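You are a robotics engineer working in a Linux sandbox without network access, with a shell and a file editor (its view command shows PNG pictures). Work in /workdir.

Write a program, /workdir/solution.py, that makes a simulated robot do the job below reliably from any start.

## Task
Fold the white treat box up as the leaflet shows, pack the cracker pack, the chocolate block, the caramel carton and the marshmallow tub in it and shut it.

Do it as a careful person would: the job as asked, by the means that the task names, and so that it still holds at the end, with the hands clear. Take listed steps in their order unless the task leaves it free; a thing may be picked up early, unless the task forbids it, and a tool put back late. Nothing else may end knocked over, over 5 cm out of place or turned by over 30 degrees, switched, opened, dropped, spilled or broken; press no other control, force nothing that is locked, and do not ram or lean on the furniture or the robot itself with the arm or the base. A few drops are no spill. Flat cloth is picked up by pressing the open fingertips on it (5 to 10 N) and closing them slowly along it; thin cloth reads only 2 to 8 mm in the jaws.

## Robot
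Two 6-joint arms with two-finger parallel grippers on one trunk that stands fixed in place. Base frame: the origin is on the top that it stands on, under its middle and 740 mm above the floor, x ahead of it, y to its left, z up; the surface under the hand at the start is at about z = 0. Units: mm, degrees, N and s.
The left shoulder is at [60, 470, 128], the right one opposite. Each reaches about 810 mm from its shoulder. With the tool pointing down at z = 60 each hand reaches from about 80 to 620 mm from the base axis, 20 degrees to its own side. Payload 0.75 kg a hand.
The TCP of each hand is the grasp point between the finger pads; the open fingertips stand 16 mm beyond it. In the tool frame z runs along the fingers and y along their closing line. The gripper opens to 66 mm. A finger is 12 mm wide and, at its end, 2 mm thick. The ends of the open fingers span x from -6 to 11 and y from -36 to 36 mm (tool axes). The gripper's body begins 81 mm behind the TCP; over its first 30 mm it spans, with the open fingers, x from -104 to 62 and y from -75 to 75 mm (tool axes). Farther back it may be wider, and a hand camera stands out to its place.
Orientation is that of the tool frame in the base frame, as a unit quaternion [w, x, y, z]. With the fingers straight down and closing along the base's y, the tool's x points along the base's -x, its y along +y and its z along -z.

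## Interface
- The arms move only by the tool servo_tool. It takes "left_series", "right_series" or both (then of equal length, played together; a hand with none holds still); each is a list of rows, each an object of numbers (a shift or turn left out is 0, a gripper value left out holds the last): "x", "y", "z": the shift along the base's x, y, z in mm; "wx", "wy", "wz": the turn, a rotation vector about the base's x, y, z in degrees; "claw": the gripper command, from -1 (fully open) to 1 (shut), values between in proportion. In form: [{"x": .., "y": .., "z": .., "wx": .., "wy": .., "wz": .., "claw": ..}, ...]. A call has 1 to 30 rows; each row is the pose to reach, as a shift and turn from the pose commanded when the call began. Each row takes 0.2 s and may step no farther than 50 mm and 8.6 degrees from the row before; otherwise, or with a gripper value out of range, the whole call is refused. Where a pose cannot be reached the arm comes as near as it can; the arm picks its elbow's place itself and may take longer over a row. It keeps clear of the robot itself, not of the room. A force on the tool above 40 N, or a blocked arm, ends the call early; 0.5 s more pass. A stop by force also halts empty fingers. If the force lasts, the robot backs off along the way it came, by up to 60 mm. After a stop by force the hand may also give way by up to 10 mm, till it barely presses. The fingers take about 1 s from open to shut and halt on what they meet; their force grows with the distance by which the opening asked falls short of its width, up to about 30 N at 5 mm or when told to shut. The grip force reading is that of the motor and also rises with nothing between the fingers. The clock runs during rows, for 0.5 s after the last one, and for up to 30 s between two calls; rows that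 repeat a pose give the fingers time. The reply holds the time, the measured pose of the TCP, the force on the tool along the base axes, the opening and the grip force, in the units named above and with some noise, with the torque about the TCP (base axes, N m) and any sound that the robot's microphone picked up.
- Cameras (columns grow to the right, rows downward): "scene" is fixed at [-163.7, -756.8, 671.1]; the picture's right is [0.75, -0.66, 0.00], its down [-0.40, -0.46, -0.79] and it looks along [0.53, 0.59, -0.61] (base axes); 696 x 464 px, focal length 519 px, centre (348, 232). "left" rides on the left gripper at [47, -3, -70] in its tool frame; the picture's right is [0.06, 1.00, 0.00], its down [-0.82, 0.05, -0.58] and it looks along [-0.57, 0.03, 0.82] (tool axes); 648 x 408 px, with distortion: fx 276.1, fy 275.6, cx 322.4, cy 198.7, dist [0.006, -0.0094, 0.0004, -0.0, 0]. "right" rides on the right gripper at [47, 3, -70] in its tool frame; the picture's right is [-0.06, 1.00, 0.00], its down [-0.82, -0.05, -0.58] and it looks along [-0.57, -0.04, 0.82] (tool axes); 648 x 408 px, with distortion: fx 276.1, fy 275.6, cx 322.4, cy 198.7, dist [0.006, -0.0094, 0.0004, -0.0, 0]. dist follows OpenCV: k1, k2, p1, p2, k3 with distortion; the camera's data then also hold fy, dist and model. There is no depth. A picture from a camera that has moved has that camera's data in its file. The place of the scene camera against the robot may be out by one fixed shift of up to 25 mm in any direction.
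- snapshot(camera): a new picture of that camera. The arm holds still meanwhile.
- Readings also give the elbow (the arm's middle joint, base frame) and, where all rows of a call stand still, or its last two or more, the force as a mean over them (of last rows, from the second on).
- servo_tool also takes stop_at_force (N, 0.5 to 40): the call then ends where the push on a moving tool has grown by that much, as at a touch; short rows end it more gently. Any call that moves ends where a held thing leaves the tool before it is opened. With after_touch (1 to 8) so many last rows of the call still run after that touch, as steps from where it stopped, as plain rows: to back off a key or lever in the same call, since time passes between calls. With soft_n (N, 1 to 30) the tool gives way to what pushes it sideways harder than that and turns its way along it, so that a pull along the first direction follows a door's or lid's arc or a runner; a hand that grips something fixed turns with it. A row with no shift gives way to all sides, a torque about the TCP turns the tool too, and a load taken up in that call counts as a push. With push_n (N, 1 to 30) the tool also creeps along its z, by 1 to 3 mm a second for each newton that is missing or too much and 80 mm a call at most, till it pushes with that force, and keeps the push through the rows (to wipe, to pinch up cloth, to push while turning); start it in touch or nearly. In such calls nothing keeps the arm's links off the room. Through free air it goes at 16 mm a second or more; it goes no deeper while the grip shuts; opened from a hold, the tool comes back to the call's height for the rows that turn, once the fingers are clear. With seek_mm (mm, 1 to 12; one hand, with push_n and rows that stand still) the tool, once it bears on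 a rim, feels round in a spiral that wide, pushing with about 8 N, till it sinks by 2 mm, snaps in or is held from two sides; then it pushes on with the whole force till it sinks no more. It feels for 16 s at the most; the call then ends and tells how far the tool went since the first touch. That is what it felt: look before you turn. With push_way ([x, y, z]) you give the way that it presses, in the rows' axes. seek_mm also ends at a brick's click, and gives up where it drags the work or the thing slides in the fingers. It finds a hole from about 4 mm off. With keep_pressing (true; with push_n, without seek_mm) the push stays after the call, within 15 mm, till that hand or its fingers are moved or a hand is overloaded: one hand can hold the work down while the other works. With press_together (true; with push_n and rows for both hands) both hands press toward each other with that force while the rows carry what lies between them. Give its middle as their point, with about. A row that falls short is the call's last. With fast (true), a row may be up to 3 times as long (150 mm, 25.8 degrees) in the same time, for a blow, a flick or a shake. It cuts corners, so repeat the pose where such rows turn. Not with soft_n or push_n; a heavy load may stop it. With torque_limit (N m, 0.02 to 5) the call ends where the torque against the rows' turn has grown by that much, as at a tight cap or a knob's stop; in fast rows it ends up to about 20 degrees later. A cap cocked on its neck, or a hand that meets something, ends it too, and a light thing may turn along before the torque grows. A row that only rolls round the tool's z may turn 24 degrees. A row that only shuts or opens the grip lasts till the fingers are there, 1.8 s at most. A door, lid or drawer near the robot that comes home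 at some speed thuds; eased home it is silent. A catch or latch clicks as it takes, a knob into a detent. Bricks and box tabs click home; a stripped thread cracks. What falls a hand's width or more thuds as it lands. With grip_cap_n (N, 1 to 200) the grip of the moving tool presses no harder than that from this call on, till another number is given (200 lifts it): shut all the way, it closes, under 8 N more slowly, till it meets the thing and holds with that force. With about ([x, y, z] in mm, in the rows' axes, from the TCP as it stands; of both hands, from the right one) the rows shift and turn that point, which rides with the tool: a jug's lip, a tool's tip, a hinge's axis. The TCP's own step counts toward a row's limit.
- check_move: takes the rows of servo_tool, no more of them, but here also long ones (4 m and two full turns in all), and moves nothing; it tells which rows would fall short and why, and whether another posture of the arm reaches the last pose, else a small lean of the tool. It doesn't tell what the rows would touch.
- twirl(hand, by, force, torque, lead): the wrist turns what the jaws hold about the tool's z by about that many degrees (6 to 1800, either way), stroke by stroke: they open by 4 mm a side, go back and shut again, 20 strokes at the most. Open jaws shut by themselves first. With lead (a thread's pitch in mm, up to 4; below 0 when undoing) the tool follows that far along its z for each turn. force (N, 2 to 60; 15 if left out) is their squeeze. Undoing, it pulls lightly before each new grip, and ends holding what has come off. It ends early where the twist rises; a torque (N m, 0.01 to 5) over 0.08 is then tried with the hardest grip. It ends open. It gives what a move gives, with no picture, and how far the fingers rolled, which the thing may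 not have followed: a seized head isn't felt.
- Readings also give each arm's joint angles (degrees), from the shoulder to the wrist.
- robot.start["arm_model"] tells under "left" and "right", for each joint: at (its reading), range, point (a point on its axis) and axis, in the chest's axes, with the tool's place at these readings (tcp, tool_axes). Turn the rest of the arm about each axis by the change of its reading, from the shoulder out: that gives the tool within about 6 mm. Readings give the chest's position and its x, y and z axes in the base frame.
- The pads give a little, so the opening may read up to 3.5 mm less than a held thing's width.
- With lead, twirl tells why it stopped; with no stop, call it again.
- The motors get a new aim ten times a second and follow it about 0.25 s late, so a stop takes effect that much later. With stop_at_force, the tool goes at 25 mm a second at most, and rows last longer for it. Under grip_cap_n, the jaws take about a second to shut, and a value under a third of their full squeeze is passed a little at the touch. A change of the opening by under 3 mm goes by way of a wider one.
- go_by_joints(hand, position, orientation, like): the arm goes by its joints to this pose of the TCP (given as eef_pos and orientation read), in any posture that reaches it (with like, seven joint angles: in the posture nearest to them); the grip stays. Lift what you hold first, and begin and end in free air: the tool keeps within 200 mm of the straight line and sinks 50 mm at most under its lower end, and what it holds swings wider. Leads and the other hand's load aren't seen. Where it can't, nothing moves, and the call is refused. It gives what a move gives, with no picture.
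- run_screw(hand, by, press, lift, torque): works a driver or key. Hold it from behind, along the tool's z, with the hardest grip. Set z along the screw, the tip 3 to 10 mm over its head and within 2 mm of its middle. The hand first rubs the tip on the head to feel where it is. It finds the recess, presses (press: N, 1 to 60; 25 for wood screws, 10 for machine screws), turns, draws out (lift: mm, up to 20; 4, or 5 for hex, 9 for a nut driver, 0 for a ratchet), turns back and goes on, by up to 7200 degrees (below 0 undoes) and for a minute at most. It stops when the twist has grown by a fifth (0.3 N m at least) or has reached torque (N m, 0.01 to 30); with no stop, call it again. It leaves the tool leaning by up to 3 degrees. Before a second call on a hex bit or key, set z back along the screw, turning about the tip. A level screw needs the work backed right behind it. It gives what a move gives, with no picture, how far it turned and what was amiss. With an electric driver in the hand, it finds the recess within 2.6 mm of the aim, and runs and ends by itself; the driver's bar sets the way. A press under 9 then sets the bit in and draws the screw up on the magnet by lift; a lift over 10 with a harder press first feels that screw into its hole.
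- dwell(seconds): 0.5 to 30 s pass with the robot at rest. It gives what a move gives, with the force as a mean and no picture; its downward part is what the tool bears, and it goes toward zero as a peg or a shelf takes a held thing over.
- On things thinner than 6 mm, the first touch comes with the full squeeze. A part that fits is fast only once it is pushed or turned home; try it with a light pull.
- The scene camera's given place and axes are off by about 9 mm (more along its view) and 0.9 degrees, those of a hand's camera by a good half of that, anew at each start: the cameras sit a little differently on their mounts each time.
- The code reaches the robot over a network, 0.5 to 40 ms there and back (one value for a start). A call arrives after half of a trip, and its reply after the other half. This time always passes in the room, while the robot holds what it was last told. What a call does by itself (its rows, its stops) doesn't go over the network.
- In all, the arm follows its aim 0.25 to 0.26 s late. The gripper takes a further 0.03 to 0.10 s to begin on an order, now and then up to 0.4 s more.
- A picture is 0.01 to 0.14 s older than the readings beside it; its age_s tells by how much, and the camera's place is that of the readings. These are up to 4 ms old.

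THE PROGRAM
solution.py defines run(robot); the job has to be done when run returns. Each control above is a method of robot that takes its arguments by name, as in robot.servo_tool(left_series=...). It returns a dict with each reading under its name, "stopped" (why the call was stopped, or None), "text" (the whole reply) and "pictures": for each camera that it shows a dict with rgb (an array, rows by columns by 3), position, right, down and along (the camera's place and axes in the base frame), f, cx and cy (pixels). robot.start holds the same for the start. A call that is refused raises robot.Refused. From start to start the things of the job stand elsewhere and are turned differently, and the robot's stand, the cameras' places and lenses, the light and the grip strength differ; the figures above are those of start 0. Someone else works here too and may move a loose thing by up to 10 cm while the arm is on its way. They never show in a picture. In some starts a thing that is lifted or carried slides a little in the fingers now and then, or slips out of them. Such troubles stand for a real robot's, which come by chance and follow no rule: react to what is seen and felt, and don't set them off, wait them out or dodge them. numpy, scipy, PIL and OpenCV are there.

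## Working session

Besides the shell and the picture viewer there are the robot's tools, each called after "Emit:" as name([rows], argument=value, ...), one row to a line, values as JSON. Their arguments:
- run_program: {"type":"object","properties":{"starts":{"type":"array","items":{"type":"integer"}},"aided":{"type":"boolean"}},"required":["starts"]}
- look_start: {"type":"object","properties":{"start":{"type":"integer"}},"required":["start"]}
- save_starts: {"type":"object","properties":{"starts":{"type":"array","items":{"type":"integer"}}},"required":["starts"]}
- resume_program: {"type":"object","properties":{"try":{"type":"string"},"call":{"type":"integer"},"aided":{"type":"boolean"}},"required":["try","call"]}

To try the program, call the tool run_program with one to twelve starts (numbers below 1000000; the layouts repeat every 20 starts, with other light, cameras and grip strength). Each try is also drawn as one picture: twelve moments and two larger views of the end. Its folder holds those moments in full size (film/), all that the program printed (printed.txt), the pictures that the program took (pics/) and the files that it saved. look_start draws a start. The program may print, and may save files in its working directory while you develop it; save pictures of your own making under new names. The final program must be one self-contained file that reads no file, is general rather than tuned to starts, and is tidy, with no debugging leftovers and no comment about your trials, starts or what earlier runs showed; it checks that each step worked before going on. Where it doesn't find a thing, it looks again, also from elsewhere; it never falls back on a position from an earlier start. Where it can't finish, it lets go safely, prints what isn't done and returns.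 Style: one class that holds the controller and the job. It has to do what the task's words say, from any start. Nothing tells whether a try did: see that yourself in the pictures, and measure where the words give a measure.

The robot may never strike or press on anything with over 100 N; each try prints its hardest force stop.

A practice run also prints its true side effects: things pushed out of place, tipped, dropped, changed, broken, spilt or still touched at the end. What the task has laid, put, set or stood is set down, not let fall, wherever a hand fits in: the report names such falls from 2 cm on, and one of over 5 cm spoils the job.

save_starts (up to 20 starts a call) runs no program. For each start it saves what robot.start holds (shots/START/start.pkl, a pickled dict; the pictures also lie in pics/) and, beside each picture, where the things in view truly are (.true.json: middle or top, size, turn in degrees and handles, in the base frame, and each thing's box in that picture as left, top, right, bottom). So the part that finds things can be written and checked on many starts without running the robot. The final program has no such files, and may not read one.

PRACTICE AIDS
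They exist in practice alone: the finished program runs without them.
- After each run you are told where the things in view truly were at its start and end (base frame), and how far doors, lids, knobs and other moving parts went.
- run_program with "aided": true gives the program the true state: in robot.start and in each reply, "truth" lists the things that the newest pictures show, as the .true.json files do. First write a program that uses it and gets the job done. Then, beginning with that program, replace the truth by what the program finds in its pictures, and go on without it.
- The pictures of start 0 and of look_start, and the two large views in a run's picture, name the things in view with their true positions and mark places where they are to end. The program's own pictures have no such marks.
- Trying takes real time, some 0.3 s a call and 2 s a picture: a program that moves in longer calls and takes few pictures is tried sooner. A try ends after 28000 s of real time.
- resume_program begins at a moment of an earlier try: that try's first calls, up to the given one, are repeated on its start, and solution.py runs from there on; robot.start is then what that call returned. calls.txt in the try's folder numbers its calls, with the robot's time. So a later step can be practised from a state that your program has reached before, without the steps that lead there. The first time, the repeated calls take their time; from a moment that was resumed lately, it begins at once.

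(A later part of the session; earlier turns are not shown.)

```bash
cd /workdir/src; cat a_head.py b_arm.py e_track.py; ls ../runs | tail -5; ls ../runs/* | tail -20
```

```text
"""Folds the white treat box, packs the four treats in it and shuts it.

Units are mm, degrees and N. A hand's pose is that of the point between its fingertips.
The box frame lies under the middle of the box's floor, y toward the front wall, z up.
"""
from contextlib import suppress
from itertools import product
from types import SimpleNamespace

import cv2
import numpy as np
from scipy.optimize import least_squares
from scipy.spatial.transform import Rotation


def vec(*values):
    return np.array(values, float)


def sin(angle):
    return np.sin(np.radians(angle))


def cos(angle):
    return np.cos(np.radians(angle))


def atan2(y, x):
    return np.degrees(np.arctan2(y, x))


def norm(v):
    return np.linalg.norm(v, axis=-1)


def normal(along):
    """Unit vectors across directions in a picture."""
    return along[:, ::-1] * (-1, 1) / (norm(along)[:, None] + 1e-9)


def wrap(angle, period=360):
    return (angle + period / 2) % period - period / 2


def rot(x=0., y=0., z=0.):
    """Matrix of a rotation vector."""
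    return cv2.Rodrigues(np.radians(vec(x, y, z)))[0]


def rotvec(matrix):
    return np.degrees(Rotation.from_matrix(matrix).as_rotvec())


def ray(angle):
    """Direction in the box's y-z plane: 0 is to the front, 90 is up."""
    return vec(0, cos(angle), sin(angle))


def placed(pose, points):
    """Points of a thing that stands at (x, y, yaw), in the base frame."""
    return np.asarray(points, float) @ rot(z=pose[2]).T + (pose[0], pose[1], 0)


def mirrored(half):
    return half + [(-x, y) for x, y in half[::-1]]


# The arms. Their soft joints give way by SAG and COMPLIANCE (degrees per N m) and FRICTION.
LEFT, RIGHT = HANDS = "left", "right"
SIDE, OTHER = {LEFT: -1, RIGHT: 1}, {LEFT: RIGHT, RIGHT: LEFT}
SHOULDER = {LEFT: vec(60, 470, 128), RIGHT: vec(60, -470, 128)}
UPPER_ARM, FOREARM, HAND, FINGERTIP = vec(59.55, 0, 300), 300, 199.75, 16
JOINT_LOW, JOINT_HIGH = vec(-172, -101, 14, -172, -102, -172), vec(172, 67, 175, 172, 123, 172)
SAG = vec(0, -.145, -.12, -.5, -.25, 0)
FRICTION = vec(.05, .75, .38, .14, .28, .25)
COMPLIANCE = vec(.43, .24, .22, .6, .3, 2)
OPEN = 66
UP, NO_FORCE = vec(0, 0, 1), vec(0, 0, 0)
DOWN = np.diag([-1., 1, -1])
ACROSS = {hand: rot(z=90 * SIDE[hand]) @ DOWN for hand in HANDS}
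FINGER = np.array([(-2, 32, 17), (12, 32, 17), (12, 37, 17), (-17, 32, -45), (21, 60, -45)])
GRIPPER = np.array([*product((-6, 11), (-36, 36), (0,)), *product((-15, 20), (-58, 58), (-60,)),
                    *product((-30, 30), (-75, 0, 75), (-95, -130)),
                    *product((-110, 70), (-25, 25), (-85, -140)),
                    *product((-35, 35), (-35, 35), (-215,))], float)

# The card: for each panel its parent, a point of its crease, the way out from it, its outline.
CARD = 3
PANELS = {
    "floor": (None, None, None, mirrored([(91.5, -96.6), (91.5, 96.5)])),
    "front wall": ("floor", (0, 96.5), (0, 1), mirrored([(92.5, 96.5), (92.5, 144.4)])),
    "wall top": ("front wall", (0, 144.4), (0, 1), mirrored([(88.4, 144.4), (88.4, 151.3)])),
    "inner wall": ("wall top", (0, 151.3), (0, 1), mirrored(
        [(88.4, 151.3), (85.7, 197.3), (67.5, 197.3), (65.3, 200.2), (34.7, 200.2),
         (32.5, 197.3)])),
    "back wall": ("floor", (0, -96.6), (0, -1), mirrored([(91.4, -144.4), (91.4, -96.6)])),
    "lid": ("back wall", (0, -144.4), (0, -1), mirrored([(87.6, -327), (87.6, -144.4)])),
    "flap": ("lid", (0, -327), (0, -1), mirrored([(71, -368.2), (82.9, -327)])),
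}
HANDED_PANELS = {
    "side": ("floor", (91.5, 0), (1, 0), [(91.5, -94), (139.3, -94), (139.3, 94), (91.5, 94)]),
    "front ear": ("{} side", (91.5, 93.3), (0, 1),
                  [(94.4, 94), (137.3, 94), (137.2, 133), (127.4, 153), (94.4, 153)]),
    "back ear": ("{} side", (91.5, -93.3), (0, -1),
                 [(94.4, -148.5), (127.6, -148.5), (137.3, -128.5), (137.3, -94), (94.4, -94)]),
    "wing": ("lid", (87.6, -235), (1, 0),
             [(87.6, -321.5), (127, -305.7), (127, -194), (119, -178.5), (111, -166.5),
              (102, -156.5), (94, -152), (87.6, -151)]),
}
FLANK = {"far": 1, "near": -1}
PANELS.update({
    f"{flank} {name}": (parent.format(flank), (s * at[0], at[1]), (s * out[0], out[1]),
                        [(s * x, y) for x, y in outline[::s]])
    for flank, s in FLANK.items() for name, (parent, at, out, outline) in HANDED_PANELS.items()})
FOLDS = {"side": range(0, 100, 3), "ear": range(-39, 130, 3), "wing": range(0, 135, 3),
         "flap": range(0, 100, 3), "wall": (*range(0, 75, 4), 89), "top": range(0, 95, 7),
         "lid": range(-2, 98, 4)}
SLOTS = [(s * x, 89.75) for s in (1, -1) for x in (38, 46, 54, 62)]
WALL, LID = 47.9, 182.6
FRONT, BACK = vec(0, 96.5, CARD / 2), vec(0, -96.6, CARD / 2)
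PRESS, PULL, MOST_TILT = 18, 4, 43
BODY_PLACE, LID_PLACE = vec(250, -75, 0), vec(285, 75, 0)
ASIDE = {"far": vec(-20, 0, 0), "near": vec(20, 0, 0)}

# The treats: size, place in the box, colour against the white card, light (1) or dark (-1) print,
# and the lines of print on their tops as (half length, place, height).
TREATS = {
    "cracker pack": SimpleNamespace(
        size=(70, 52, 30), place=(-36, -36), colour=(.4, .56, .8), ink=1,
        lines=((17, 12.5, 7), (27, 2, 7), (24, -10.5, 1), (24, -16, 1))),
    "chocolate block": SimpleNamespace(
        size=(74, 40, 19), place=(34, 38), colour=(.54, .38, .28), ink=1,
        lines=((11, 10.5, 6.5), (28, .5, 6.5), (26, -8, 1), (26, -12.5, 1))),
    "caramel carton": SimpleNamespace(
        size=(52, 46, 30), place=(-40, 38), colour=(.9, .6, .21), ink=-1,
        lines=((9.5, 10, 5), (20, 2, 5), (18, -9, 1), (18, -14.5, 1))),
    "marshmallow tub": SimpleNamespace(
        size=(54, 54, 36), place=(38, -36), colour=(1, .73, .86), ink=-1,
        lines=((12, 4, 5), (17, -3, 5))),
}
TUB = "marshmallow tub"


class TreatBoxJob:
    """Drives the two arms and does the job."""

    def __init__(self, robot):
        self.robot = robot
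        self.reading = robot.start
        self.heard = ""
        self.offsets = {hand: np.zeros(12) for hand in HANDS}
        self.mount, self.command, self.goal, self.drift = {}, {}, {}, {}
        for hand in HANDS:
            picture = robot.start["pictures"][hand]
            tip, axes = self.forward(hand, self.joints(hand))[:2]
            lens = np.column_stack([picture[key] for key in ("right", "down", "along")])
            self.mount[hand] = (picture["position"] - tip) @ axes, rot(*rotvec(axes.T @ lens))
            self.rebase(hand)
        self.rim, self.card_map = self.sample_card()
        self.angles = dict.fromkeys(PANELS, 0.)
        self.box = None
        self.sightings, self.blank_poses = [], []
        self.white, self.treats = dict.fromkeys(HANDS, 1), {}
        self.spots = self.held = None
        self.lane = 150, 400
        self.attempt = 0

    # ------------------------------------------------------------------ arm model

    @staticmethod
    def forward(hand, q):
        """Fingertip point, tool axes, and each joint's place and axis."""
        s = SIDE[hand]
        upper = rot(z=s * q[0]) @ rot(y=q[1])
        fore = upper @ rot(y=q[2])
        bent = fore @ rot(z=s * q[3]) @ rot(y=q[4])
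        tool = bent @ rot(z=s * q[5])
        elbow = SHOULDER[hand] + upper @ UPPER_ARM
        wrist = elbow + FOREARM * fore[:, 2]
        places = np.array([SHOULDER[hand], SHOULDER[hand], elbow, wrist, wrist, wrist])
        axes = np.array([s * UP, upper[:, 1], upper[:, 1], s * fore[:, 2], bent[:, 1],
                         s * tool[:, 2]])
        return wrist + (HAND + FINGERTIP) * tool[:, 2], tool, places, axes

    @staticmethod
    def inverse(hand, tip, tool):
        """Joint angles of a pose; NaN beyond the arm's length."""
        wrist = tip - (HAND + FINGERTIP) * tool[:, 2] - SHOULDER[hand]
        upper, crook = norm(UPPER_ARM), atan2(UPPER_ARM[0], UPPER_ARM[2])
        bend = (wrist @ wrist - upper ** 2 - FOREARM ** 2) / (2 * upper * FOREARM)
        if abs(bend) > 1:
            return np.full(6, np.nan)
        bend = np.degrees(np.arccos(bend))
        swing = atan2(wrist[1], wrist[0])
        lift = (atan2(norm(wrist[:2]), wrist[2])
                - atan2(FOREARM * sin(bend), upper + FOREARM * cos(bend)))
        m = (rot(z=swing) @ rot(y=lift + bend)).T @ tool
        s = SIDE[hand]
        return vec(s * swing, lift - crook, bend + crook, s * atan2(m[1, 2], m[0, 2]),
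                   atan2(norm(m[:2, 2]), m[2, 2]), s * atan2(m[2, 1], -m[2, 0]))

    def reachable(self, hand, tip, tool, margin=0):
        q = self.inverse(hand, tip, tool)
        return bool(np.all((q > JOINT_LOW + margin) & (q < JOINT_HIGH - margin)))

    def give(self, hand, q, force=NO_FORCE):
        """How far the joints give way under the arm's weight and a push of the fingertips."""
        tip, tool, places, axes = self.forward(hand, q)
        weight = np.zeros(6)
        for joints, mass, centre in ((2, .8, places[1:3].mean(0)), (4, .74, places[2:4].mean(0)),
                                     (5, .9, places[3] + 80 * tool[:, 2])):
            weight[:joints] -= 9.81e-3 * mass * np.cross(axes, centre - places)[:joints, 2]
        return SAG * weight + COMPLIANCE * (np.cross(axes, tip - places) @ force) / 1000

    def joints(self, hand):
        tool = Rotation.from_quat(np.roll(self.reading[hand + "_orientation"], -1)).as_matrix()
        return self.inverse(hand, self.reading[hand + "_eef_pos"] + FINGERTIP * tool[:, 2], tool)

    def pose(self, hand):
        return self.forward(hand, self.joints(hand) + self.offsets[hand][:6])[:2]

    def opening(self, hand):
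        return float(self.reading[hand + "_grip_width"])

    def off_stands(self, x, y, z):
        """How far points lie before the leaflet stands, or inside the lane between them."""
        return np.maximum(430 + .7 * z - x, np.minimum(y - self.lane[0], self.lane[1] - y))

    def room(self, tip, tool):
        """Gap between the hand and the trunk behind it or the leaflet stands ahead of it."""
        x, y, z = (GRIPPER @ tool.T + tip).T
        return min(np.hypot(x + .3 * z, y).min() - 45, self.off_stands(x, y, z).min())

    # ------------------------------------------------------------------ motion

    def rebase(self, hand):
        """Takes up the motion from where the hand has come to rest."""
        q = self.joints(hand)
        self.command[hand] = self.forward(hand, q + self.give(hand, q))[:2]
        self.goal[hand] = (*self.pose(hand), self.opening(hand), NO_FORCE)
        self.drift[hand] = np.zeros(6)

    def approach(self, hand, *waypoints):
        """Moves through free air; the next moves make up for what the hand misses its goal by."""
        self.move(hand, *waypoints, step=20, settle=3)
        tip, tool = self.pose(hand)
        place, axes = self.command[hand]
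        self.command[hand] = place + tip - self.goal[hand][0], axes @ self.goal[hand][1].T @ tool

    def interpolate(self, ways, step, turn, jaw):
        """Cuts the hands' waypoints (tip, axes, opening, force; None keeps) into equal rows."""
        paths = {hand: [self.goal[hand]] for hand in ways}
        for i in range(max(map(len, ways.values()))):
            legs, rows = {}, 1
            for hand, way in ways.items():
                old = paths[hand][-1]
                new = [o if n is None else n
                       for o, n in zip(old, (*way[min(i, len(way) - 1)], None, None, None))]
                leg = new[0] - old[0], rotvec(new[1] @ old[1].T), new[2] - old[2], new[3] - old[3]
                rows = max(rows, norm(leg[0]) / step, norm(leg[1]) / turn, abs(leg[2]) / jaw,
                           norm(leg[3]) / 6)
                legs[hand] = old, leg
            for hand, (old, leg) in legs.items():
                paths[hand] += [(old[0] + f * leg[0], rot(*(f * leg[1])) @ old[1],
                                 old[2] + f * leg[2], old[3] + f * leg[3])
                                for f in np.linspace(0, 1, int(np.ceil(rows)) + 1)[1:]]
        return paths

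    def commands(self, hand, path, settle):
        """Poses to command so that the soft arm follows a path and pushes as it says."""
        last, out = self.inverse(hand, *path[0][:2]), [self.command[hand]]
        for i, (tip, tool, _, force) in enumerate(path[1:], 2):
            q = self.inverse(hand, tip, tool)
            if not self.reachable(hand, tip, tool, -3):
                raise InterruptedError(f"the {hand} hand cannot reach {tip.round()}")
            self.drift[hand] = np.clip(self.drift[hand] + (q - last) / .15, -1, 1)
            if settle and i == len(path):
                self.drift[hand] = np.zeros(6)
            last = q
            aim = q - self.offsets[hand][:6] + self.give(hand, q, force)
            tip, tool = self.forward(hand, aim + FRICTION * self.drift[hand])[:2]
            shift, turn = tip - out[-1][0], rotvec(tool @ out[-1][1].T)
            share = 1 / max(1, norm(shift) / 46, norm(turn) / 8)
            out.append((out[-1][0] + share * shift, rot(*(share * turn)) @ out[-1][1]))
        return out[1:]

    def row(self, hand, tip, tool, opening):
        place, axes = self.command[hand]
        shift = tip - place - FINGERTIP * (tool[:, 2] - axes[:, 2])
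        values = *shift, *rotvec(tool @ axes.T), np.clip(1 - 2 * opening / OPEN, -1, 1)
        return dict(zip(("x", "y", "z", "wx", "wy", "wz", "claw"), map(float, values)))

    def move_both(self, ways, step=35, turn=6.5, jaw=14, settle=2, slippery=False, **options):
        """Moves hands through their waypoints. A stop raises InterruptedError, but for the
        card leaving the jaws in a slippery move."""
        paths = {hand: path + path[-1:] * settle
                 for hand, path in self.interpolate(ways, step, turn, jaw).items()}
        poses = {hand: self.commands(hand, paths[hand], settle) for hand in ways}
        done, total = 0, max(map(len, poses.values()))
        while done < total:
            end = min(done + 30, total)
            series = {hand + "_series": [self.row(hand, *poses[hand][i], paths[hand][i + 1][2])
                                         for i in range(done, end)] for hand in ways}
            self.reading = self.robot.servo_tool(**series, **options)
            self.heard += str(self.reading.get("heard") or "")
            stop = self.reading["stopped"]
            for hand in ways:
                self.command[hand], self.goal[hand] = poses[hand][end - 1], paths[hand][end]
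                if (any(key.startswith(hand + " hand out of reach") for key in self.reading)
                        and norm(self.pose(hand)[0] - self.goal[hand][0]) > 18):
                    stop = f"the {hand} hand falls short"
            for hand in ways if stop else ():
                self.rebase(hand)
            if stop and not (slippery and "left the tool" in stop):
                raise InterruptedError(stop)
            rows_run = [int(word) for word in (stop or "").split() if word.isdigit()]
            done = done + max(rows_run[0], 1) if rows_run else end

    def move(self, hand, *waypoints, **options):
        self.move_both({hand: waypoints}, **options)

    def travel(self, hand, tip, tool, opening=OPEN, force=NO_FORCE, over=110):
        """Goes up to a safe height, across and round the trunk, and down to a pose."""
        here, axes = self.goal[hand][:2]
        start, end = (vec(p[0], p[1], max(p[2], over)) for p in (here, tip))
        if not self.reachable(hand, end, tool, -3):
            raise InterruptedError(f"the {hand} hand cannot reach {end.round()}")
        start = start if self.reachable(hand, start, axes, -3) else here
        q0, q1 = self.inverse(hand, start, axes), self.inverse(hand, end, tool)
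        way = [(start, None, None, NO_FORCE)]
        stages = int(max(abs(q1 - q0).max() / 25, norm(end - start) / 60))
        for f in np.linspace(0, 1, stages + 2)[1:-1]:
            on_arc, turned = self.forward(hand, q0 + f * (q1 - q0))[:2]
            on_line = start + f * (end - start)
            if norm(on_line[:2]) < 160:
                on_line[0] = np.sqrt(160 ** 2 - on_line[1] ** 2)
            bearings = [atan2(*(point - SHOULDER[hand])[1::-1]) for point in (on_line, on_arc)]
            stage = on_line, rot(z=bearings[0] - bearings[1]) @ turned
            near = abs(self.inverse(hand, *stage) - q0 - f * (q1 - q0)).max() < 90
            way.append(stage if near and self.reachable(hand, *stage, 5) else (on_arc, turned))
        self.move(hand, *way, (end, tool, opening), (tip, tool, opening, force), settle=1)

    def stand_by(self, hand):
        """Takes a hand out of the other one's way and view."""
        tip = vec(250, -330 * SIDE[hand], 220)
        if norm(self.goal[hand][0] - tip) > 5:
            self.travel(hand, tip, ACROSS[hand])

    def at(self, x, y, z, tool=None, opening=None, force=None):
        """Waypoint from a pose and a force in the box frame."""
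        turn = rot(z=self.box[2])
        return (placed(self.box, (x, y, z)), None if tool is None else turn @ tool, opening,
                None if force is None else turn @ vec(*force))

    # ------------------------------------------------------------------ following the box

    def locate(self, hand, *arguments, **options):
        self.stand_by(OTHER[hand])
        self.watch(hand, *arguments, **options)

    def watch(self, hand, x, y, tool, *panels, height=75):
        """Looks down on a point of the box from three sides, and finds its pose and the angles of
        these panels. If the box is not where it was, looks again from higher up."""
        for doubt in 0, 1, 2, 1:
            views, expected = [], self.box
            for offset in (60, 55, -65), (60, -55, -65), (0, 0, 0):
                place = vec(x, y, height + 25 * doubt) + tool @ offset
                self.travel(hand, *self.at(*place, tool)[:2], over=height)
                views.append(self.look(hand))
            if self.fit_box(views, panels, doubt) and norm(self.box - expected) < 45:
                return
        raise InterruptedError("the box is not to be made out")

    def vote(self, views, box, angles, loose, reach):
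        """The pose within reach of a guess that suits most edges, but for those of loose panels."""
        sights = [self.card_edges(view, box, angles, loose) for view in views]
        seen = self.profiles(sights, (box, angles), np.arange(-50, 51) * reach / 20)
        votes = cv2.dilate(seen.strength.clip(0, .25), np.ones((1, 3)))
        steps = np.diag((1, 1, .4)) * reach / 10
        slopes = np.array([self.edge_shifts(sights, (box + step, angles), seen) for step in steps])
        tries = np.array(list(product(range(-10, 11), repeat=3)))
        voters = np.flatnonzero(votes.max(1) > .1)
        cells = np.rint(tries @ slopes[:, voters] * 20 / reach + 50).clip(0, 100).astype(int)
        score = votes[voters, cells].sum(1) * (1 - .005 * norm(tries))
        return box + tries[score.argmax()] @ steps

    def agreement(self, views, box, angles, but=()):
        """Edges that the pictures show where this state of the card has them, less those missing."""
        seen = self.profiles([self.card_edges(view, box, angles, but) for view in views], (box, angles),
                             np.linspace(-2.5, 2.5, 5))
        return (5 * seen.strength.max(1).clip(0, .2) - .5) @ seen.shown

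    def refine(self, views, box, angles, free=(), but=()):
        """Pose and angles of the free panels after a close fit, and the share of edges met."""
        def state(x):
            return box + x[:3], {**angles, **{name: angles[name] + a for name, a in zip(free, x[3:])}}

        fit = self.fit_edges([self.card_edges(view, box, angles, but) for view in views], state,
                             vec(10, 10, 4, *[3] * len(free)), (6, 3, 2))
        return (*state(fit.x), fit.share) if fit else (box, angles, 0)

    def fit_folds(self, views, box, panels):
        """Tries all angles of these panels on a pose; gives the best state, closely fitted."""
        folds = [dict(zip(panels, values))
                 for values in product(*(FOLDS[name.split()[-1]] for name in panels))]
        for fold in folds if "wall top" in panels else ():
            fold["inner wall"] = fold["wall top"]
        folds = [fold for fold in folds if fold.get("lid", 0) < 50 or fold["back wall"] > 80]
        angles = max(({**self.angles, **fold} for fold in folds),
                     key=lambda state: self.agreement(views, box, state))
        free = [name for name in PANELS if (angles[name] or name in folds[0] or name.endswith(" ear"))
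                and not (name.endswith("wall") and angles[name] > 80)]
        if len(panels) > 1:
            box = self.vote(views, box, angles, (), 16)
        return self.refine(views, box, angles, free)

    def fit_box(self, views, panels, doubt):
        """Takes the box's pose and these panels' angles from the views, if the model fits them."""
        loose = set(panels)
        for name, (parent, *_) in PANELS.items():
            loose |= {name} if parent in loose else set()
        poses = [self.box + 50 * vec(*shift, 0) for shift in product(range(-doubt, doubt + 1), repeat=2)]
        for reach in 32, 12:
            poses = [self.vote(views, pose, self.angles, loose, reach) for pose in poses]
        box = max(poses, key=lambda pose: self.agreement(views, pose, self.angles, loose))
        poses = [self.refine(views, box, self.angles, but=loose)[0]] + [self.box] * (len(panels) > 1)
        box, angles, share = max((self.fit_folds(views, pose, panels) for pose in poses),
                                 key=lambda fit: self.agreement(views, *fit[:2]))
        if share < .45:
            return False
        self.box = box
        measured = panels + ("inner wall",) * ("wall top" in panels)
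        self.angles.update({name: angles[name] for name in measured})
        return True
079_start433
079_start434
079_start435
079_start436
079_start439
film.png
pics
printed.txt
solution.py

../runs/079_start436:
calls.txt
film
film.png
pics
printed.txt
solution.py

../runs/079_start439:
calls.txt
film
film.png
pics
printed.txt
solution.py
```

```bash
cd /workdir/src; cat mk.sh fin.sh dbg.py show.py st.py sc.py fw.py tl.py sum.py endpics.py x2.py x8.py x9.py z_run.py
```

```text
#!/bin/bash
cd /workdir/src; cat [a-h]_*.py dbg.py "$@" > ../solution.py
#!/bin/bash
cd /workdir/src; cat [a-h]_*.py z_run.py > ../solution.py

# ======================================================================= dev harness
import pickle,time,traceback
np.set_printoptions(precision=1,suppress=True,linewidth=200)
TN={'far side':'left side','near side':'right side','far front ear':'left front ear','near front ear':'right front ear','front wall':'front wall','wall top':'wall top','inner wall':'inner wall','far back ear':'left back ear','near back ear':'right back ear','back wall':'back wall','lid':'lid','far wing':'left lid wing','near wing':'right lid wing','flap':'lid flap'}
SN=dict(zip(TN,'LS RS LFE RFE FW WT IW LBE RBE BW LID LW RW FL'.split()))
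def truebox(truth):
    th={t['name']:t for t in truth}; b0=th.get('white treat box')
    if not b0: return None
    a=[(0,0)]; b=[b0['centre'][:2]]
    for k,v in {'left side':(91.5,0),'right side':(-91.5,0),'front wall':(0,96.5),'back wall':(0,-96.6)}.items():
        if 'white treat box '+k in th: a.append(v); b.append(th['white treat box '+k]['pivot'][:2])
    a=np.array(a,float);b=np.array(b); U=a-a.mean(0);V=b-b.mean(0); y=b0['yaw']+180
    yaw=atan2((U[:,0]*V[:,1]-U[:,1]*V[:,0]).sum()+3000*sin(y),(U*V).sum()+3000*cos(y))
    return np.r_[b.mean(0)-rot(z=yaw)[:2,:2]@a.mean(0),yaw]
class Spy:
    def __init__(s,robot):
        s.r=robot; s.start=robot.start; s.Refused=robot.Refused; s.n=0; s.log=[]; s.job=None; s.th={}; s.box=None; s.told={}; s.out=open('out.txt','w'); s.verbose=0
        s.keep('start',robot.start)
    def say(s,*a): print(s.n,*a,file=s.out,flush=True)
    def ang(s,n): return s.th.get('white treat box '+TN[n],{'now':0})['now']
    def tell(s):
        new={SN[n]:s.ang(n) for n in TN if abs(s.ang(n)-s.told.get(SN[n],0))>2}; s.told.update(new)
        return ' '.join('%s%.0f'%kv for kv in new.items() if kv[1]>0 or kv[0][-1]!='E')
    def keep(s,tag,r):
        d={k:v for k,v in r.items() if k!='text'}; d['tag']=tag; d['n']=s.n
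        d['pictures']={c:{k:v for k,v in p.items() if k!='rgb'} for c,p in r.get('pictures',{}).items()}
        for t in r.get('truth',[]): s.th[t['name']]=t
        b=truebox(r.get('truth',[]))
        if b is not None: s.box=b
        d['tbox']=s.box; d['tang']={n:s.ang(n) for n in TN}; s.log.append(d); return r
    def before(s):
        j=s.job; s.log[-1]['state']=pickle.dumps(({k:v for k,v in vars(j).items() if k not in('robot','reading','rim','card_map','sightings')and(k!='spots' or s.n<260)},s.n,s.th,s.box)); s.n+=1
    def servo_tool(s,**k):
        s.before(); r=s.keep('move',s.r.servo_tool(**k))
        if r['stopped'] or r.get('heard'): s.say('!',(r['stopped'] or '')[:88].replace('the force on the tool passed its limit','').replace('(the readi','').split('; the comm')[0].replace('stopped in ','').replace('the held thing ',''),r.get('heard') or '',s.tell())
        return r
    def snapshot(s,**k): s.before(); return s.keep('snap',s.r.snapshot(**k))
    def dwell(s,**k): s.before(); return s.keep('dwell',s.r.dwell(**k))
class Dev(TreatBoxJob):
    def __init__(s,robot,state=None):
        spy=Spy(robot); spy.job=s
        if state:
            d,spy.n,spy.th,spy.box=pickle.loads(bytes.fromhex(state)); spy.log[0]['n']=spy.n; vars(s).update(d); s.robot=spy; s.reading=robot.start; s.rim,s.card_map=s.sample_card(); s.sightings=[]
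        else: super().__init__(spy)
    def say(s,*a): s.robot.say(*a)
    def move_both(s,ways,**k):
        try: super().move_both(ways,**k)
        finally:
            if k.get('grip_cap_n')==12 and s.lift: s.robot.log[-1]['lift']=s.lift
            if s.robot.verbose:
                b=s.robot.box if s.robot.box is not None else s.box; R=rot(z=b[2]); r=s.reading
                s.say(' '.join(''.join(' %s %s off %s F%.0f w%.1f g%.0f'%(h[0].upper(),(s.pose(h)[0]-placed(s.box,NO_FORCE))@R,(s.pose(h)[0]-s.goal[h][0])@R,norm(np.array(r[h+'_force'])),r[h+'_grip_width'],r[h+'_finger_force']) for h in ways).split()),'|',s.robot.tell())
    def calibrate_on(s,views,doubt):
        b=s.box; n=len(s.sightings); r=super().calibrate_on(views,doubt)
        s.shift=wrap(s.box-s.robot.box) if s.robot.box is not None else None
        s.say('cal',r,[sum(x.hand==h for x in s.sightings[n:]) for h in HANDS],'box',s.box,'shift',s.shift,'res %.2f'%np.median(s.adjust(s.sightings))); return r
    def fit_box(s,views,panels,doubt):
        r=s.robot
        if r.box is not None: r.snapshot(camera='scene')
        r.log[-1]['fit']=(len(views),panels,s.box.copy(),dict(s.angles))
        ok=super().fit_box(views,panels,doubt); P=list(panels)+['inner wall']*('wall top' in panels)
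        if r.box is not None:
            e=s.box-r.box-s.shift; e[2]=wrap(e[2]); bad=[SN[n]+'~%.0f/%.0f'%(s.angles[n],r.ang(n)) for n in P if abs(s.angles[n]-r.ang(n))>(4 if len(P)<2 else 15)]
            s.note+=' |'+r.tell()+(' ERR%s'%e.round().astype(int) if norm(e)>6 else '')+' '.join(['']+bad)
            if globals().get('CHEAT') and (norm(e)>6 or bad or not ok):
                s.box=r.box+s.shift; s.box[2]=wrap(s.box[2]); s.angles.update({n:r.ang(n) for n in P}); ok=True
        else: s.note+=' |'+' '.join('%.0f'%s.angles[n] for n in P)
        if getattr(s,'share',1)<.55 and len(panels)<2 or not ok: s.note+=' share%.2f'%s.share
        return ok
    def stroke(s,hand,tool,crease,out,length,start,*a):
        s.lift=start<6 and (([k for k,p in PANELS.items() if p[1]==tuple(crease) and k!='wall top']+['inner wall'])[0],hand,s.attempt); super().stroke(hand,tool,crease,out,length,start,*a)
    def slide(s,*a):
        r=super().slide(*a); s.note+=' slide'*r; return r
    def carry(s,name,grip,target,height): s.note+=' '+grip[0][0]; super().carry(name,grip,target,height)
    def draw_near(s,n,p):
        r=super().draw_near(n,p); s.note+=' draw%s%s'%(n[:2],r.astype(int) if r is not p else '-'); return r
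    def glance(s,*a):
        r=super().glance(*a); s.note+=' moved'*(not r); return r
    def match_treat(s,v,n,c,r,*a):
        m=super().match_treat(v,n,c,r,*a)
        if r==30: s.note+='(%s%.0f,%.0f)'%(n[:2],100*m[0],norm((m[1]-s.treats[n])[:2]))
        return m
    def refine(s,*a,**k):
        r=super().refine(*a,**k); s.share=r[2]; return r
    def survey(s,h): s.note+=' survey'; return super().survey(h)
    def recover(s,t):
        s.note+=' !%d %s'%(s.robot.n,'force' if 'the force on' in str(t) else str(t)[:50])
        for _ in range(3):
            with suppress(InterruptedError): return s.let_go()
    def play(s,upto=None):
        for k,(title,n,step,*a) in enumerate(s.steps()):
            if k<getattr(s,'k',0): continue
            s.k=k; s.note=''; n0=s.robot.n
            try: ok=s.persist(n,step,*a)
            finally: print(n0,'#'+''.join(w[0] for w in title.split() if w!='the')+s.note,file=s.robot.out,flush=True)
            if not ok: s.say('FAILED'); return
            if upto and upto in title: return
        for h in HANDS: s.stand_by(h)
        s.say('DONE t=%.0f'%s.reading['t'])
def run(robot):
    j=Dev(robot,globals().get('STATE'))
    try: experiment(j)
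    except Exception: j.say("".join(l for l in traceback.format_exc().splitlines(True) if "^^" not in l and "nix" not in l)[-900:])
    finally: j.robot.before(); pickle.dump(j.robot.log,open('log.pkl','wb'))
# show.py TRY from to [hands] [angles...]
from load import *
exec(open('dbg.py').read().split('def truebox')[0])
d=glob.glob(f'/workdir/runs/{sys.argv[1]}*')[0]; L=pickle.load(open(d+'/log.pkl','rb')); H=[h for h in HANDS if h[0] in sys.argv[4]]; old=None
for l in L:
    if int(sys.argv[2])<=l['n']<=int(sys.argv[3]) and l['tag']!='snap':
        J=job(l); J.reading=l; b=l['tbox']+J.shift if l['tbox'] is not None else J.box; b[2]=wrap(b[2]); R=rot(z=b[2]); o=str(l['n'])
        for h in H:
            p,T=J.pose(h); o+=' %s%s off%s t%.1f F%s w%.1f g%.0f'%(h[0].upper(),((p-placed(b,NO_FORCE))@R).round(1),((p-J.goal[h][0])@R).round().astype(int),np.degrees(np.arcsin(T[2,1])),np.round(l[h+'_force']).astype(int),l[h+'_grip_width'],l[h+'_finger_force'])
        if old is None or norm(b-old)>1.5: o+=' box%s'%b.round().astype(int); old=b
        print(' '.join(o.split()).replace('[ ','['),*['%s=%.0f'%(SN[n],a) for n,a in l['tang'].items() if SN[n] in sys.argv[5:]],'STOP'*bool(l.get('stopped')),l.get('heard') or '')
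import sys,pickle,glob
L=pickle.load(open(glob.glob(f'/workdir/runs/{sys.argv[1]}*/log.pkl')[0],'rb'))
l=[l for l in L if l['n']==int(sys.argv[2])][-1]
open('/workdir/src/state.py','w').write('STATE=%r\n'%l['state'].hex())
# sc.py TRY:n:cam ... -> montage of the first snapshot of that camera at or after call n
from load import *
ims=[]
for a in sys.argv[1:]:
    d,n,c=a.split(':'); d=glob.glob(f'/workdir/runs/{d}*')[0]; L=pickle.load(open(d+'/log.pkl','rb')); snaps=[l for l in L if l['tag']=='snap']
    files=sorted(glob.glob(d+'/pics/*.png'),key=lambda f:int(os.path.basename(f).split('_')[0]))[-len(snaps):]
    f=[f for f,l in zip(files,snaps) if l['n']>=int(n) and list(l['pictures'])[0][0]==c][0]; ims.append(cv2.resize(cv2.imread(f)[...,::-1],(648,420)))
mont(ims,min(2,len(ims)))
from load import *
for a in sys.argv[1:]:
    d,n0,n1=a.split(':'); L=pickle.load(open(glob.glob(f'/workdir/runs/{d}*')[0]+'/log.pkl','rb')); o=[]
    for l in L:
        if int(n0)<=l['n']<=int(n1) and l['tag']=='move' and l['tang']['front wall']>60:
            J=job(l); J.reading=l; b=l['tbox']+J.shift; p,T=J.pose(LEFT); f=(p-T[:,1]*l['left_grip_width']/2-placed(b,NO_FORCE))@rot(z=b[2]); t=l['tang']
            o.append('%d:%.0f/%.0f/%.0f(%.0f,%.0f)F%.0f,%.0f'%(l['n'],t['front wall'],t['wall top'],t['inner wall'],f[1],f[2],*l['left_force'][1:]))
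    print(d,*o)
# tl.py TRY from to : timeline with treats
from load import *
d=glob.glob(f'/workdir/runs/{sys.argv[1]}*')[0]; L=pickle.load(open(d+'/log.pkl','rb')); P={}
for l in L:
    if int(sys.argv[2])<=l['n']<=int(sys.argv[3]):
        o='%d %s t%.1f'%(l['n'],l['tag'],l.get('t',0))
        if 'left_eef_pos' in l: J=job(l); J.reading=l; o+=' %s off%s w%.0f F%.0f'%(J.pose(LEFT)[0].astype(int),(J.pose(LEFT)[0]-J.goal[LEFT][0]).round().astype(int),l['left_grip_width'],norm(np.array(l['left_force'])))
        for t in l.get('truth',[]):
            if t['name'] in TREATS:
                p=vec(*t['centre'],t['yaw'])
                if norm(p-P.get(t['name'],p))>1.5: o+=' %s%s'%(t['name'][:3],p.astype(int))
                P[t['name']]=p
        print(' '.join(o.split()))
import sys,glob,re
for d in sorted(glob.glob(f'/workdir/runs/{sys.argv[1]}*')):
    L=open(d+'/out.txt').read().split('\n'); o=[]
    for l in L:
        if '#' in l:
            t=l.split()[1]; k=l.count('|')-l.count('slide'); lim={'#rfs':7,'#rns':7,'#cfw':5,'#cnw':5,'#cf':4,'#rbw':3,'#sl':3,'#ciw':3}.get(t,2)
            if k>lim or l.count('slide')>2 or re.search('!|ERR|share|~',l) or l.count('survey')>(t in('#ffc','#ft')) or l.count(' l')+l.count(' r')>1: o.append(l[:int(sys.argv[2]) if len(sys.argv)>2 else 200])
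        elif 'DONE' in l or 'FAILED' in l or 'Error' in l or 'cal False' in l: o.append(l[:100])
    print(d[-3:],' ; '.join(o))
from load import *
ims=[]
for d in sorted(glob.glob(f'/workdir/runs/{sys.argv[1]}*')):
    files=sorted(glob.glob(d+'/pics/*.png'),key=lambda f:int(os.path.basename(f).split('_')[0]))
    for k in (-7,-1):
        im=cv2.resize(cv2.imread(files[k])[...,::-1],(260,164),interpolation=cv2.INTER_AREA); cv2.putText(im,d[-3:],(4,16),0,.55,(255,255,0),2); ims.append(im)
mont(ims,6)
def experiment(j): j.play()
def experiment(j): j.play('setting the treats')
CHEAT=1
def experiment(j): j.play('wall again')


def run(robot):
    TreatBoxJob(robot).run()
```

```bash
cd /workdir/runs/079_start431; cat printed.txt; wc -l calls.txt; ls pics | wc -l; ls film; grep -n -i "click\|stop" calls.txt | head; head -3 calls.txt; cd /workdir/src; echo "def experiment(j): j.play('pressing the tabs')" > x10.py; ./mk.sh x10.py
```

```text
Not done: rolling the front wall over the ears, pressing the tabs home, making room for the lid, checking the far back ear, checking the near back ear, creasing the far wing, creasing the near wing, creasing the flap, raising the back wall, packing the treats, shutting the lid
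964 calls.txt
472
00_0s.png
01_50s.png
02_92s.png
03_209s.png
04_336s.png
05_518s.png
06_713s.png
07_981s.png
08_1208s.png
09_1511s.png
10_1778s.png
11_2100s.png
1 4.2 s servo_tool
2 5.5 s servo_tool
3 10.0 s servo_tool
```

Emit:
run_program(starts=[431,420], aided=true)

```text
start 431: the program ran to its end; ended at 1365 s after 733 calls; force stops 1, the hardest at 40 N; side effects: none; picture: runs/080_start431/film.png
truly, at the start (base frame, mm): white treat box middle [294.0, -83.0, 2.0], turned 167.0 degrees; cracker pack middle [224.0, 207.0, 15.0], turned -122.0 degrees; white treat box inside top [293.0, -85.0, 3.0], turned 167.0 degrees; chocolate block middle [102.0, 249.0, 10.0], turned -54.0 degrees; caramel carton middle [70.0, 122.0, 15.0], turned 176.0 degrees; marshmallow tub middle [399.0, 230.0, 18.0], turned 164.0 degrees; white treat box front wall middle [321.0, 35.0, 2.0], turned to -0.0 degrees (shut 90.0, open 0.0); white treat box left front ear middle [434.0, 10.0, 2.0], turned to -0.0 degrees (shut 90.0, open 0.0); white treat box wall top middle [327.0, 61.0, 2.0], turned to -0.0 degrees (shut 90.0, open 0.0); white treat box left side middle [406.0, -109.0, 2.0], turned to 0.0 degrees (shut 90.0, open 0.0); white treat box inner wall middle [333.0, 87.0, 2.0], turned to 0.0 degrees (shut 90.0, open 0.0); coconut collar middle [350.0, 440.0, 15.0], turned -90.0 degrees; top shoot middle [460.0, 477.0, 29.0], turned -90.0 degrees; box leaflet middle [587.0, -61.0, 133.0], turned -89.0 degrees; white treat box right front ear middle [209.0, 62.0, 2.0], turned to -0.0 degrees (shut 90.0, open 0.0); white treat box right side middle [181.0, -57.0, 2.0], turned to 0.0 degrees (shut 90.0, open 0.0)
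truly, at the end (base frame, mm): white treat box middle [242.0, -84.0, 2.0], turned -180.0 degrees; cracker pack middle [219.0, 246.0, 15.0], turned -122.0 degrees; white treat box inside top [242.0, -86.0, 3.0], turned -180.0 degrees; chocolate block middle [102.0, 249.0, 10.0], turned -54.0 degrees; caramel carton middle [14.0, 304.0, 15.0], turned 177.0 degrees; marshmallow tub middle [399.0, 230.0, 18.0], turned 164.0 degrees; white treat box wall top middle [242.0, 9.0, 50.0], turned to 85.1 degrees (shut 90.0, open 0.0); white treat box inner wall middle [242.0, 5.0, 27.0], turned to 94.0 degrees (shut 90.0, open 0.0); white treat box front wall middle [242.0, 13.0, 26.0], turned to 89.4 degrees (shut 90.0, open 0.0); white treat box right front ear middle [179.0, 9.0, 26.0], turned to 89.6 degrees (shut 90.0, open 0.0); white treat box left front ear middle [304.0, 9.0, 26.0], turned to 89.6 degrees (shut 90.0, open 0.0); white treat box right side middle [150.0, -85.0, 26.0], turned to 88.9 degrees (shut 90.0, open 0.0); white treat box left side middle [334.0, -84.0, 26.0], turned to 88.9 degrees (shut 90.0, open 0.0); white treat box right back ear middle [178.0, -177.0, 26.0], turned to 91.6 degrees (shut 90.0, open 0.0); white treat box left back ear middle [308.0, -176.0, 26.0], turned to 91.7 degrees (shut 90.0, open 0.0); white treat box lid middle [243.0, -321.0, 2.0], turned to 0.2 degrees (shut 90.0, open 0.0)
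truly, parts that move: white treat box front wall turns from 90 (shut) to 0 (open) degrees: -0 at the start, -0.2 to 90.2 on the way, 89.4 at the end; white treat box left front ear turns from 90 (shut) to 0 (open) degrees: -0 at the start, -26.2 to 172 on the way, 89.6 at the end; white treat box wall top turns from 90 (shut) to 0 (open) degrees: -0 at the start, -1.8 to 88.9 on the way, 85.1 at the end; white treat box left side turns from 90 (shut) to 0 (open) degrees: 0 at the start, 0 to 148.3 on the way, 88.9 at the end; white treat box inner wall turns from 90 (shut) to 0 (open) degrees: 0 at the start, 0 to 110.2 on the way, 94 at the end; white treat box right front ear turns from 90 (shut) to 0 (open) degrees: -0 at the start, -29.8 to 172 on the way, 89.6 at the end; white treat box right side turns from 90 (shut) to 0 (open) degrees: 0 at the start, 0 to 149.6 on the way, 88.9 at the end; white treat box lid turns from 90 (shut) to 0 (open) degrees: 0 at the start, -0.1 to 0.2 on the way, 0.2 at the end

start 420: the program ran to its end; ended at 1491 s after 793 calls; force stops 5, the hardest at 46 N; side effects: none; picture: runs/080_start420/film.png
truly, at the start (base frame, mm): white treat box middle [325.0, -200.0, 2.0], turned -178.0 degrees; cracker pack middle [333.0, 206.0, 15.0], turned -112.0 degrees; white treat box inside top [325.0, -202.0, 3.0], turned -178.0 degrees; chocolate block middle [180.0, 76.0, 10.0], turned -125.0 degrees; caramel carton middle [356.0, 88.0, 15.0], turned 95.0 degrees; marshmallow tub middle [500.0, 114.0, 18.0], turned -9.0 degrees; white treat box inner wall middle [319.0, -25.0, 2.0], turned to 0.0 degrees (shut 90.0, open 0.0); white treat box wall top middle [320.0, -52.0, 2.0], turned to -0.0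 degrees (shut 90.0, open 0.0); white treat box front wall middle [321.0, -79.0, 2.0], turned to -0.0 degrees (shut 90.0, open 0.0); white treat box left front ear middle [436.0, -74.0, 2.0], turned to -0.0 degrees (shut 90.0, open 0.0); white treat box left side middle [440.0, -196.0, 2.0], turned to 0.0 degrees (shut 90.0, open 0.0); white treat box right front ear middle [205.0, -81.0, 2.0], turned to -0.0 degrees (shut 90.0, open 0.0); white treat box right side middle [209.0, -204.0, 2.0], turned to 0.0 degrees (shut 90.0, open 0.0); coconut collar middle [350.0, 340.0, 15.0], turned -90.0 degrees; white treat box back wall middle [328.0, -321.0, 2.0], turned to -0.0 degrees (shut 90.0, open 0.0); box leaflet middle [585.0, -242.0, 133.0], turned -87.0 degrees
truly, at the end (base frame, mm): white treat box middle [238.0, -93.0, 2.0], turned 180.0 degrees; cracker pack middle [330.0, 245.0, 15.0], turned -112.0 degrees; white treat box inside top [238.0, -95.0, 3.0], turned 180.0 degrees; chocolate block middle [79.0, 185.0, 10.0], turned -124.0 degrees; caramel carton middle [574.0, 255.0, 15.0], turned 5.0 degrees; marshmallow tub middle [500.0, 114.0, 18.0], turned -9.0 degrees; white treat box wall top middle [239.0, 0.0, 50.0], turned to 89.5 degrees (shut 90.0, open 0.0); white treat box inner wall middle [239.0, -4.0, 26.0], turned to 89.6 degrees (shut 90.0, open 0.0); white treat box front wall middle [239.0, 3.0, 26.0], turned to 89.4 degrees (shut 90.0, open 0.0); white treat box right front ear middle [176.0, 0.0, 26.0], turned to 89.6 degrees (shut 90.0, open 0.0); white treat box left front ear middle [301.0, 0.0, 26.0], turned to 89.6 degrees (shut 90.0, open 0.0); white treat box right side middle [146.0, -93.0, 26.0], turned to 89.2 degrees (shut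 90.0, open 0.0); white treat box left side middle [330.0, -94.0, 26.0], turned to 89.2 degrees (shut 90.0, open 0.0); white treat box right back ear middle [173.0, -185.0, 26.0], turned to 92.9 degrees (shut 90.0, open 0.0); white treat box left back ear middle [303.0, -186.0, 26.0], turned to 91.3 degrees (shut 90.0, open 0.0); white treat box lid middle [237.0, -330.0, 2.0], turned to 0.0 degrees (shut 90.0, open 0.0)
truly, parts that move: white treat box inner wall turns from 90 (shut) to 0 (open) degrees: 0 at the start, 0 to 109.7 on the way, 89.6 at the end; white treat box wall top turns from 90 (shut) to 0 (open) degrees: -0 at the start, -3.9 to 96.2 on the way, 89.5 at the end; white treat box front wall turns from 90 (shut) to 0 (open) degrees: -0 at the start, -0.2 to 90.2 on the way, 89.4 at the end; white treat box left front ear turns from 90 (shut) to 0 (open) degrees: -0 at the start, -30.7 to 172 on the way, 89.6 at the end; white treat box left side turns from 90 (shut) to 0 (open) degrees: 0 at the start, 0 to 149.8 on the way, 89.2 at the end; white treat box right front ear turns from 90 (shut) to 0 (open) degrees: -0 at the start, -23.1 to 168.8 on the way, 89.6 at the end; white treat box right side turns from 90 (shut) to 0 (open) degrees: 0 at the start, 0 to 147.1 on the way, 89.2 at the end; white treat box back wall turns from 90 (shut) to 0 (open) degrees: -0 at the start, -1.8 to 0.2 on the way, -0 at the end
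```

```bash
cd /workdir; cp solution_079.py solution.py; cat runs/080_start431/out.txt | cut -c1-400; echo; cat runs/080_start420/out.txt | cut -c1-400
```

```text
56 cal True [9, 9] box [294.8 -86.1 -13.5] shift [ 1.  -2.9 -0.5] res 0.32
0 #ffc survey
56 #ft survey
93 #sta l(cr72,1) l(ca48,1)
224 cal True [7, 7] box [255.  -74.5  -5. ] shift [ 0.8 -3.1 -0.4] res 0.43
167 #sctm | slide |
336 ! row 5 (right hand): left the tool  LS131
352 ! row 5 (right hand): left the tool  LS136
224 #rfs | slide | |LS3 |LS19 |LS30 slide | |LS69 |LS80 |LS84
393 ! row 3 (right hand):  at 40 N   RS7
455 ! row 5 (right hand): left the tool  RS133
471 ! row 5 (right hand): left the tool  RS137
362 #rns | slide | !393 force | |RS18 |RS33 |RS68 |RS79 |RS84
481 #tffei | slide | |LFE92
527 #tnfei | slide |LS82 |RS81 RFE92
572 #tnbei | |LS84 RBE92
599 #tfbei | slide | |LS82 RFE87 LBE92
644 #ciw | |IW13 |IW24
681 #rfwoe | |LS88 RS88 LFE90 RFE90 FW90 WT74 IW105 WT~92/74
731 !  click, click WT85 IW94
721 #pth |

56 cal True [9, 9] box [ 324.3 -201.7    1.5] shift [-0.5 -1.7 -0.3] res 0.27
0 #ffc survey
56 #ft survey
87 #sta l(cr59,1) l(ch57,1) l(ca63,2)
229 cal True [7, 7] box [259.4 -83.5   1.6] shift [ 0.3 -1.3 -0.3] res 0.29
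171 #sctm | slide |
291 ! row 5 (right hand): left the tool  LS90
294 ! row 2 (right hand):  at 40 N   LS87
310 ! row 10 (right hand):  at 40 N (the read  
344 ! row 5 (right hand): left the tool  LS136
360 ! row 5 (right hand): left the tool  LS136
229 #rfs | slide | |LS13 |LS29 !294 force |LS47 !310 force | |LS70 |LS80 |LS84
370 #rns | slide | | |RS2 |RS8 |RS28 |RS69 |RS80 |RS84
531 ! row 6 (right hand):  at 46 N   
501 #tffei | slide | !531 force | |LS80 LFE93
594 ! row 24 (left hand): left the tool  RFE169
562 #tnfei | slide | |RS80 RFE95
607 #tnbei | |RS83 LFE86 RBE93
634 #tfbei | slide | |RFE90 LBE91
690 ! row 3 (left hand):  at 40 N n  
702 ! row 3 (left hand):  at 40 N n  
679 #ciw | !690 force | !702 force | |IW12 |IW26
741 #rfwoe | |LS89 RS89 LFE90 FW90 WT77 IW102 WT~107/77
791 !  click, click WT90 IW90
781 #pth |
```

```bash
cd /workdir/runs/079_start431; awk '{print $1,$2,$4}' calls.txt | awk '{k=substr($3,1,2); if(k!=p){printf "%s:%s@%s ",$1,k,$2}; p=k}' | tr ' ' '\n' | tail -90 | tr '\n' ' '; echo; ls pics | grep png | tail -45 | tr '\n' ' '; cat /workdir/src/load.py
```

```text
685:sn@1350.9 686:se@1352.9 687:sn@1352.9 688:se@1354.8 689:sn@1354.8 690:se@1375.3 703:sn@1407.2 704:se@1409.2 705:sn@1409.2 706:se@1411.1 707:sn@1411.1 708:se@1427.3 729:sn@1470.2 730:se@1472.1 731:sn@1472.1 732:se@1474.1 733:sn@1474.1 734:se@1490.9 735:sn@1490.9 736:se@1492.9 737:sn@1492.9 738:se@1494.8 739:sn@1494.8 740:se@1511.3 741:sn@1511.3 742:se@1513.5 743:sn@1513.5 744:se@1515.4 745:sn@1515.4 746:se@1536.0 759:sn@1568.3 760:se@1570.3 761:sn@1570.3 762:se@1572.3 763:sn@1572.3 764:se@1589.7 784:sn@1633.4 785:se@1635.3 786:sn@1635.3 787:se@1637.3 788:sn@1637.3 789:se@1654.7 809:sn@1697.5 810:se@1699.5 811:sn@1699.5 812:se@1701.5 813:sn@1701.5 814:se@1717.7 834:sn@1760.9 835:se@1762.8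 836:sn@1762.8 837:se@1764.8 838:sn@1764.8 839:se@1777.8 859:sn@1821.7 860:se@1823.7 861:sn@1823.7 862:se@1825.6 863:sn@1825.6 864:se@1839.1 884:sn@1883.9 885:se@1885.9 886:sn@1885.9 887:se@1887.8 888:sn@1887.8 889:se@1900.8 909:sn@1944.0 910:se@1946.0 911:sn@1946.0 912:se@1948.0 913:sn@1948.0 914:se@1961.5 935:sn@2007.1 936:se@2009.1 937:sn@2009.1 938:se@2011.0 939:sn@2011.0 940:se@2026.2 941:sn@2026.2 942:se@2028.2 943:sn@2028.2 944:se@2030.1 945:sn@2030.1 946:se@2045.9 947:sn@2045.9 948:se@2047.9 949:sn@2047.9 950:se@2049.8 951:sn@2049.8 952:se@2067.6 
696_left.png 698_left.png 728_left.png 730_left.png 732_left.png 734_left.png 736_left.png 738_left.png 741_left.png 743_left.png 745_left.png 759_left.png 761_left.png 763_left.png 786_left.png 788_left.png 790_left.png 792_left.png 794_left.png 796_left.png 799_left.png 801_left.png 803_left.png 817_left.png 819_left.png 821_left.png 843_left.png 845_left.png 847_left.png 869_left.png 871_left.png 873_left.png 894_left.png 896_left.png 898_left.png 920_left.png 922_left.png 924_left.png 946_left.png 948_left.png 950_left.png 971_left.png 973_left.png 975_left.png 998_left.png import pickle,sys,time,glob,json,os
exec(''.join(open(f).read() for f in sorted(glob.glob('/workdir/src/[a-h]_*.py'))))
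np.set_printoptions(precision=1,suppress=True,linewidth=200)
def job(l):
    J=TreatBoxJob.__new__(TreatBoxJob); vars(J).update(pickle.loads(l['state'])[0]); J.rim,J.card_map=RIM; return J
RIM=TreatBoxJob.sample_card()
def load(d,only=None,final=True):
    """job at the end of a try, and its views (each with .n, .tbox, .tang, .log)"""
    L=pickle.load(open(d+'/log.pkl','rb')); J=job(L[-1]); V=[]
    files=sorted(glob.glob(d+'/pics/*.png'),key=lambda f:int(os.path.basename(f).split('_')[0])); snaps=[l for l in L if l['tag']=='snap']; files=files[len(files)-len(snaps):]; k=0
    for l in L:
        if 'left_eef_pos' in l: J.reading=l
        if l['tag']=='snap':
            (h,p),=l['pictures'].items(); f=files[k]; k+=1
            if h=='scene' or only and not only(l['n']): continue
            p=dict(p,rgb=cv2.imread(f)[...,::-1]); v=J.view(h,p); v.n=l['n']; v.tbox=l['tbox']; v.tang=l['tang']; v.log=l; v.file=f; V.append(v)
    return J,V,L
def mont(ims,cols,sc=1,out='/workdir/tmp/a.png'):
    ims=[np.ascontiguousarray(i) for i in ims]
    while len(ims)%cols: ims.append(ims[0]*0)
    cv2.imwrite(out,cv2.resize(np.vstack([np.hstack(ims[k:k+cols]) for k in range(0,len(ims),cols)]).clip(0,255).astype('u1')[...,::-1],None,fx=sc,fy=sc,interpolation=cv2.INTER_AREA))
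```

```bash
cd /workdir/src; python - <<'E'
from load import *
d='/workdir/runs/079_start431/pics/'
ims=[]
for n in (698,732,738,745,763,790,796,803,821,847,873,898,924,950,975):
    im=cv2.imread(d+'%d_left.png'%n)[...,::-1].copy(); cv2.putText(im,str(n),(4,26),0,.9,(255,255,0),2); ims.append(im)
mont(ims,4,.62)
E
ls /workdir/runs/079_start431/pics | grep png | sort -n | tail -60 | tr '\n' ' '
```

```text
673_left.png 675_left.png 677_left.png 688_left.png 690_left.png 692_left.png 694_left.png 696_left.png 698_left.png 728_left.png 730_left.png 732_left.png 734_left.png 736_left.png 738_left.png 741_left.png 743_left.png 745_left.png 759_left.png 761_left.png 763_left.png 786_left.png 788_left.png 790_left.png 792_left.png 794_left.png 796_left.png 799_left.png 801_left.png 803_left.png 817_left.png 819_left.png 821_left.png 843_left.png 845_left.png 847_left.png 869_left.png 871_left.png 873_left.png 894_left.png 896_left.png 898_left.png 920_left.png 922_left.png 924_left.png 946_left.png 948_left.png 950_left.png 971_left.png 973_left.png 975_left.png 998_left.png 1000_left.png 1002_left.png 1004_left.png 1006_left.png 1008_left.png 1010_left.png 1012_left.png 1014_left.png 
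```

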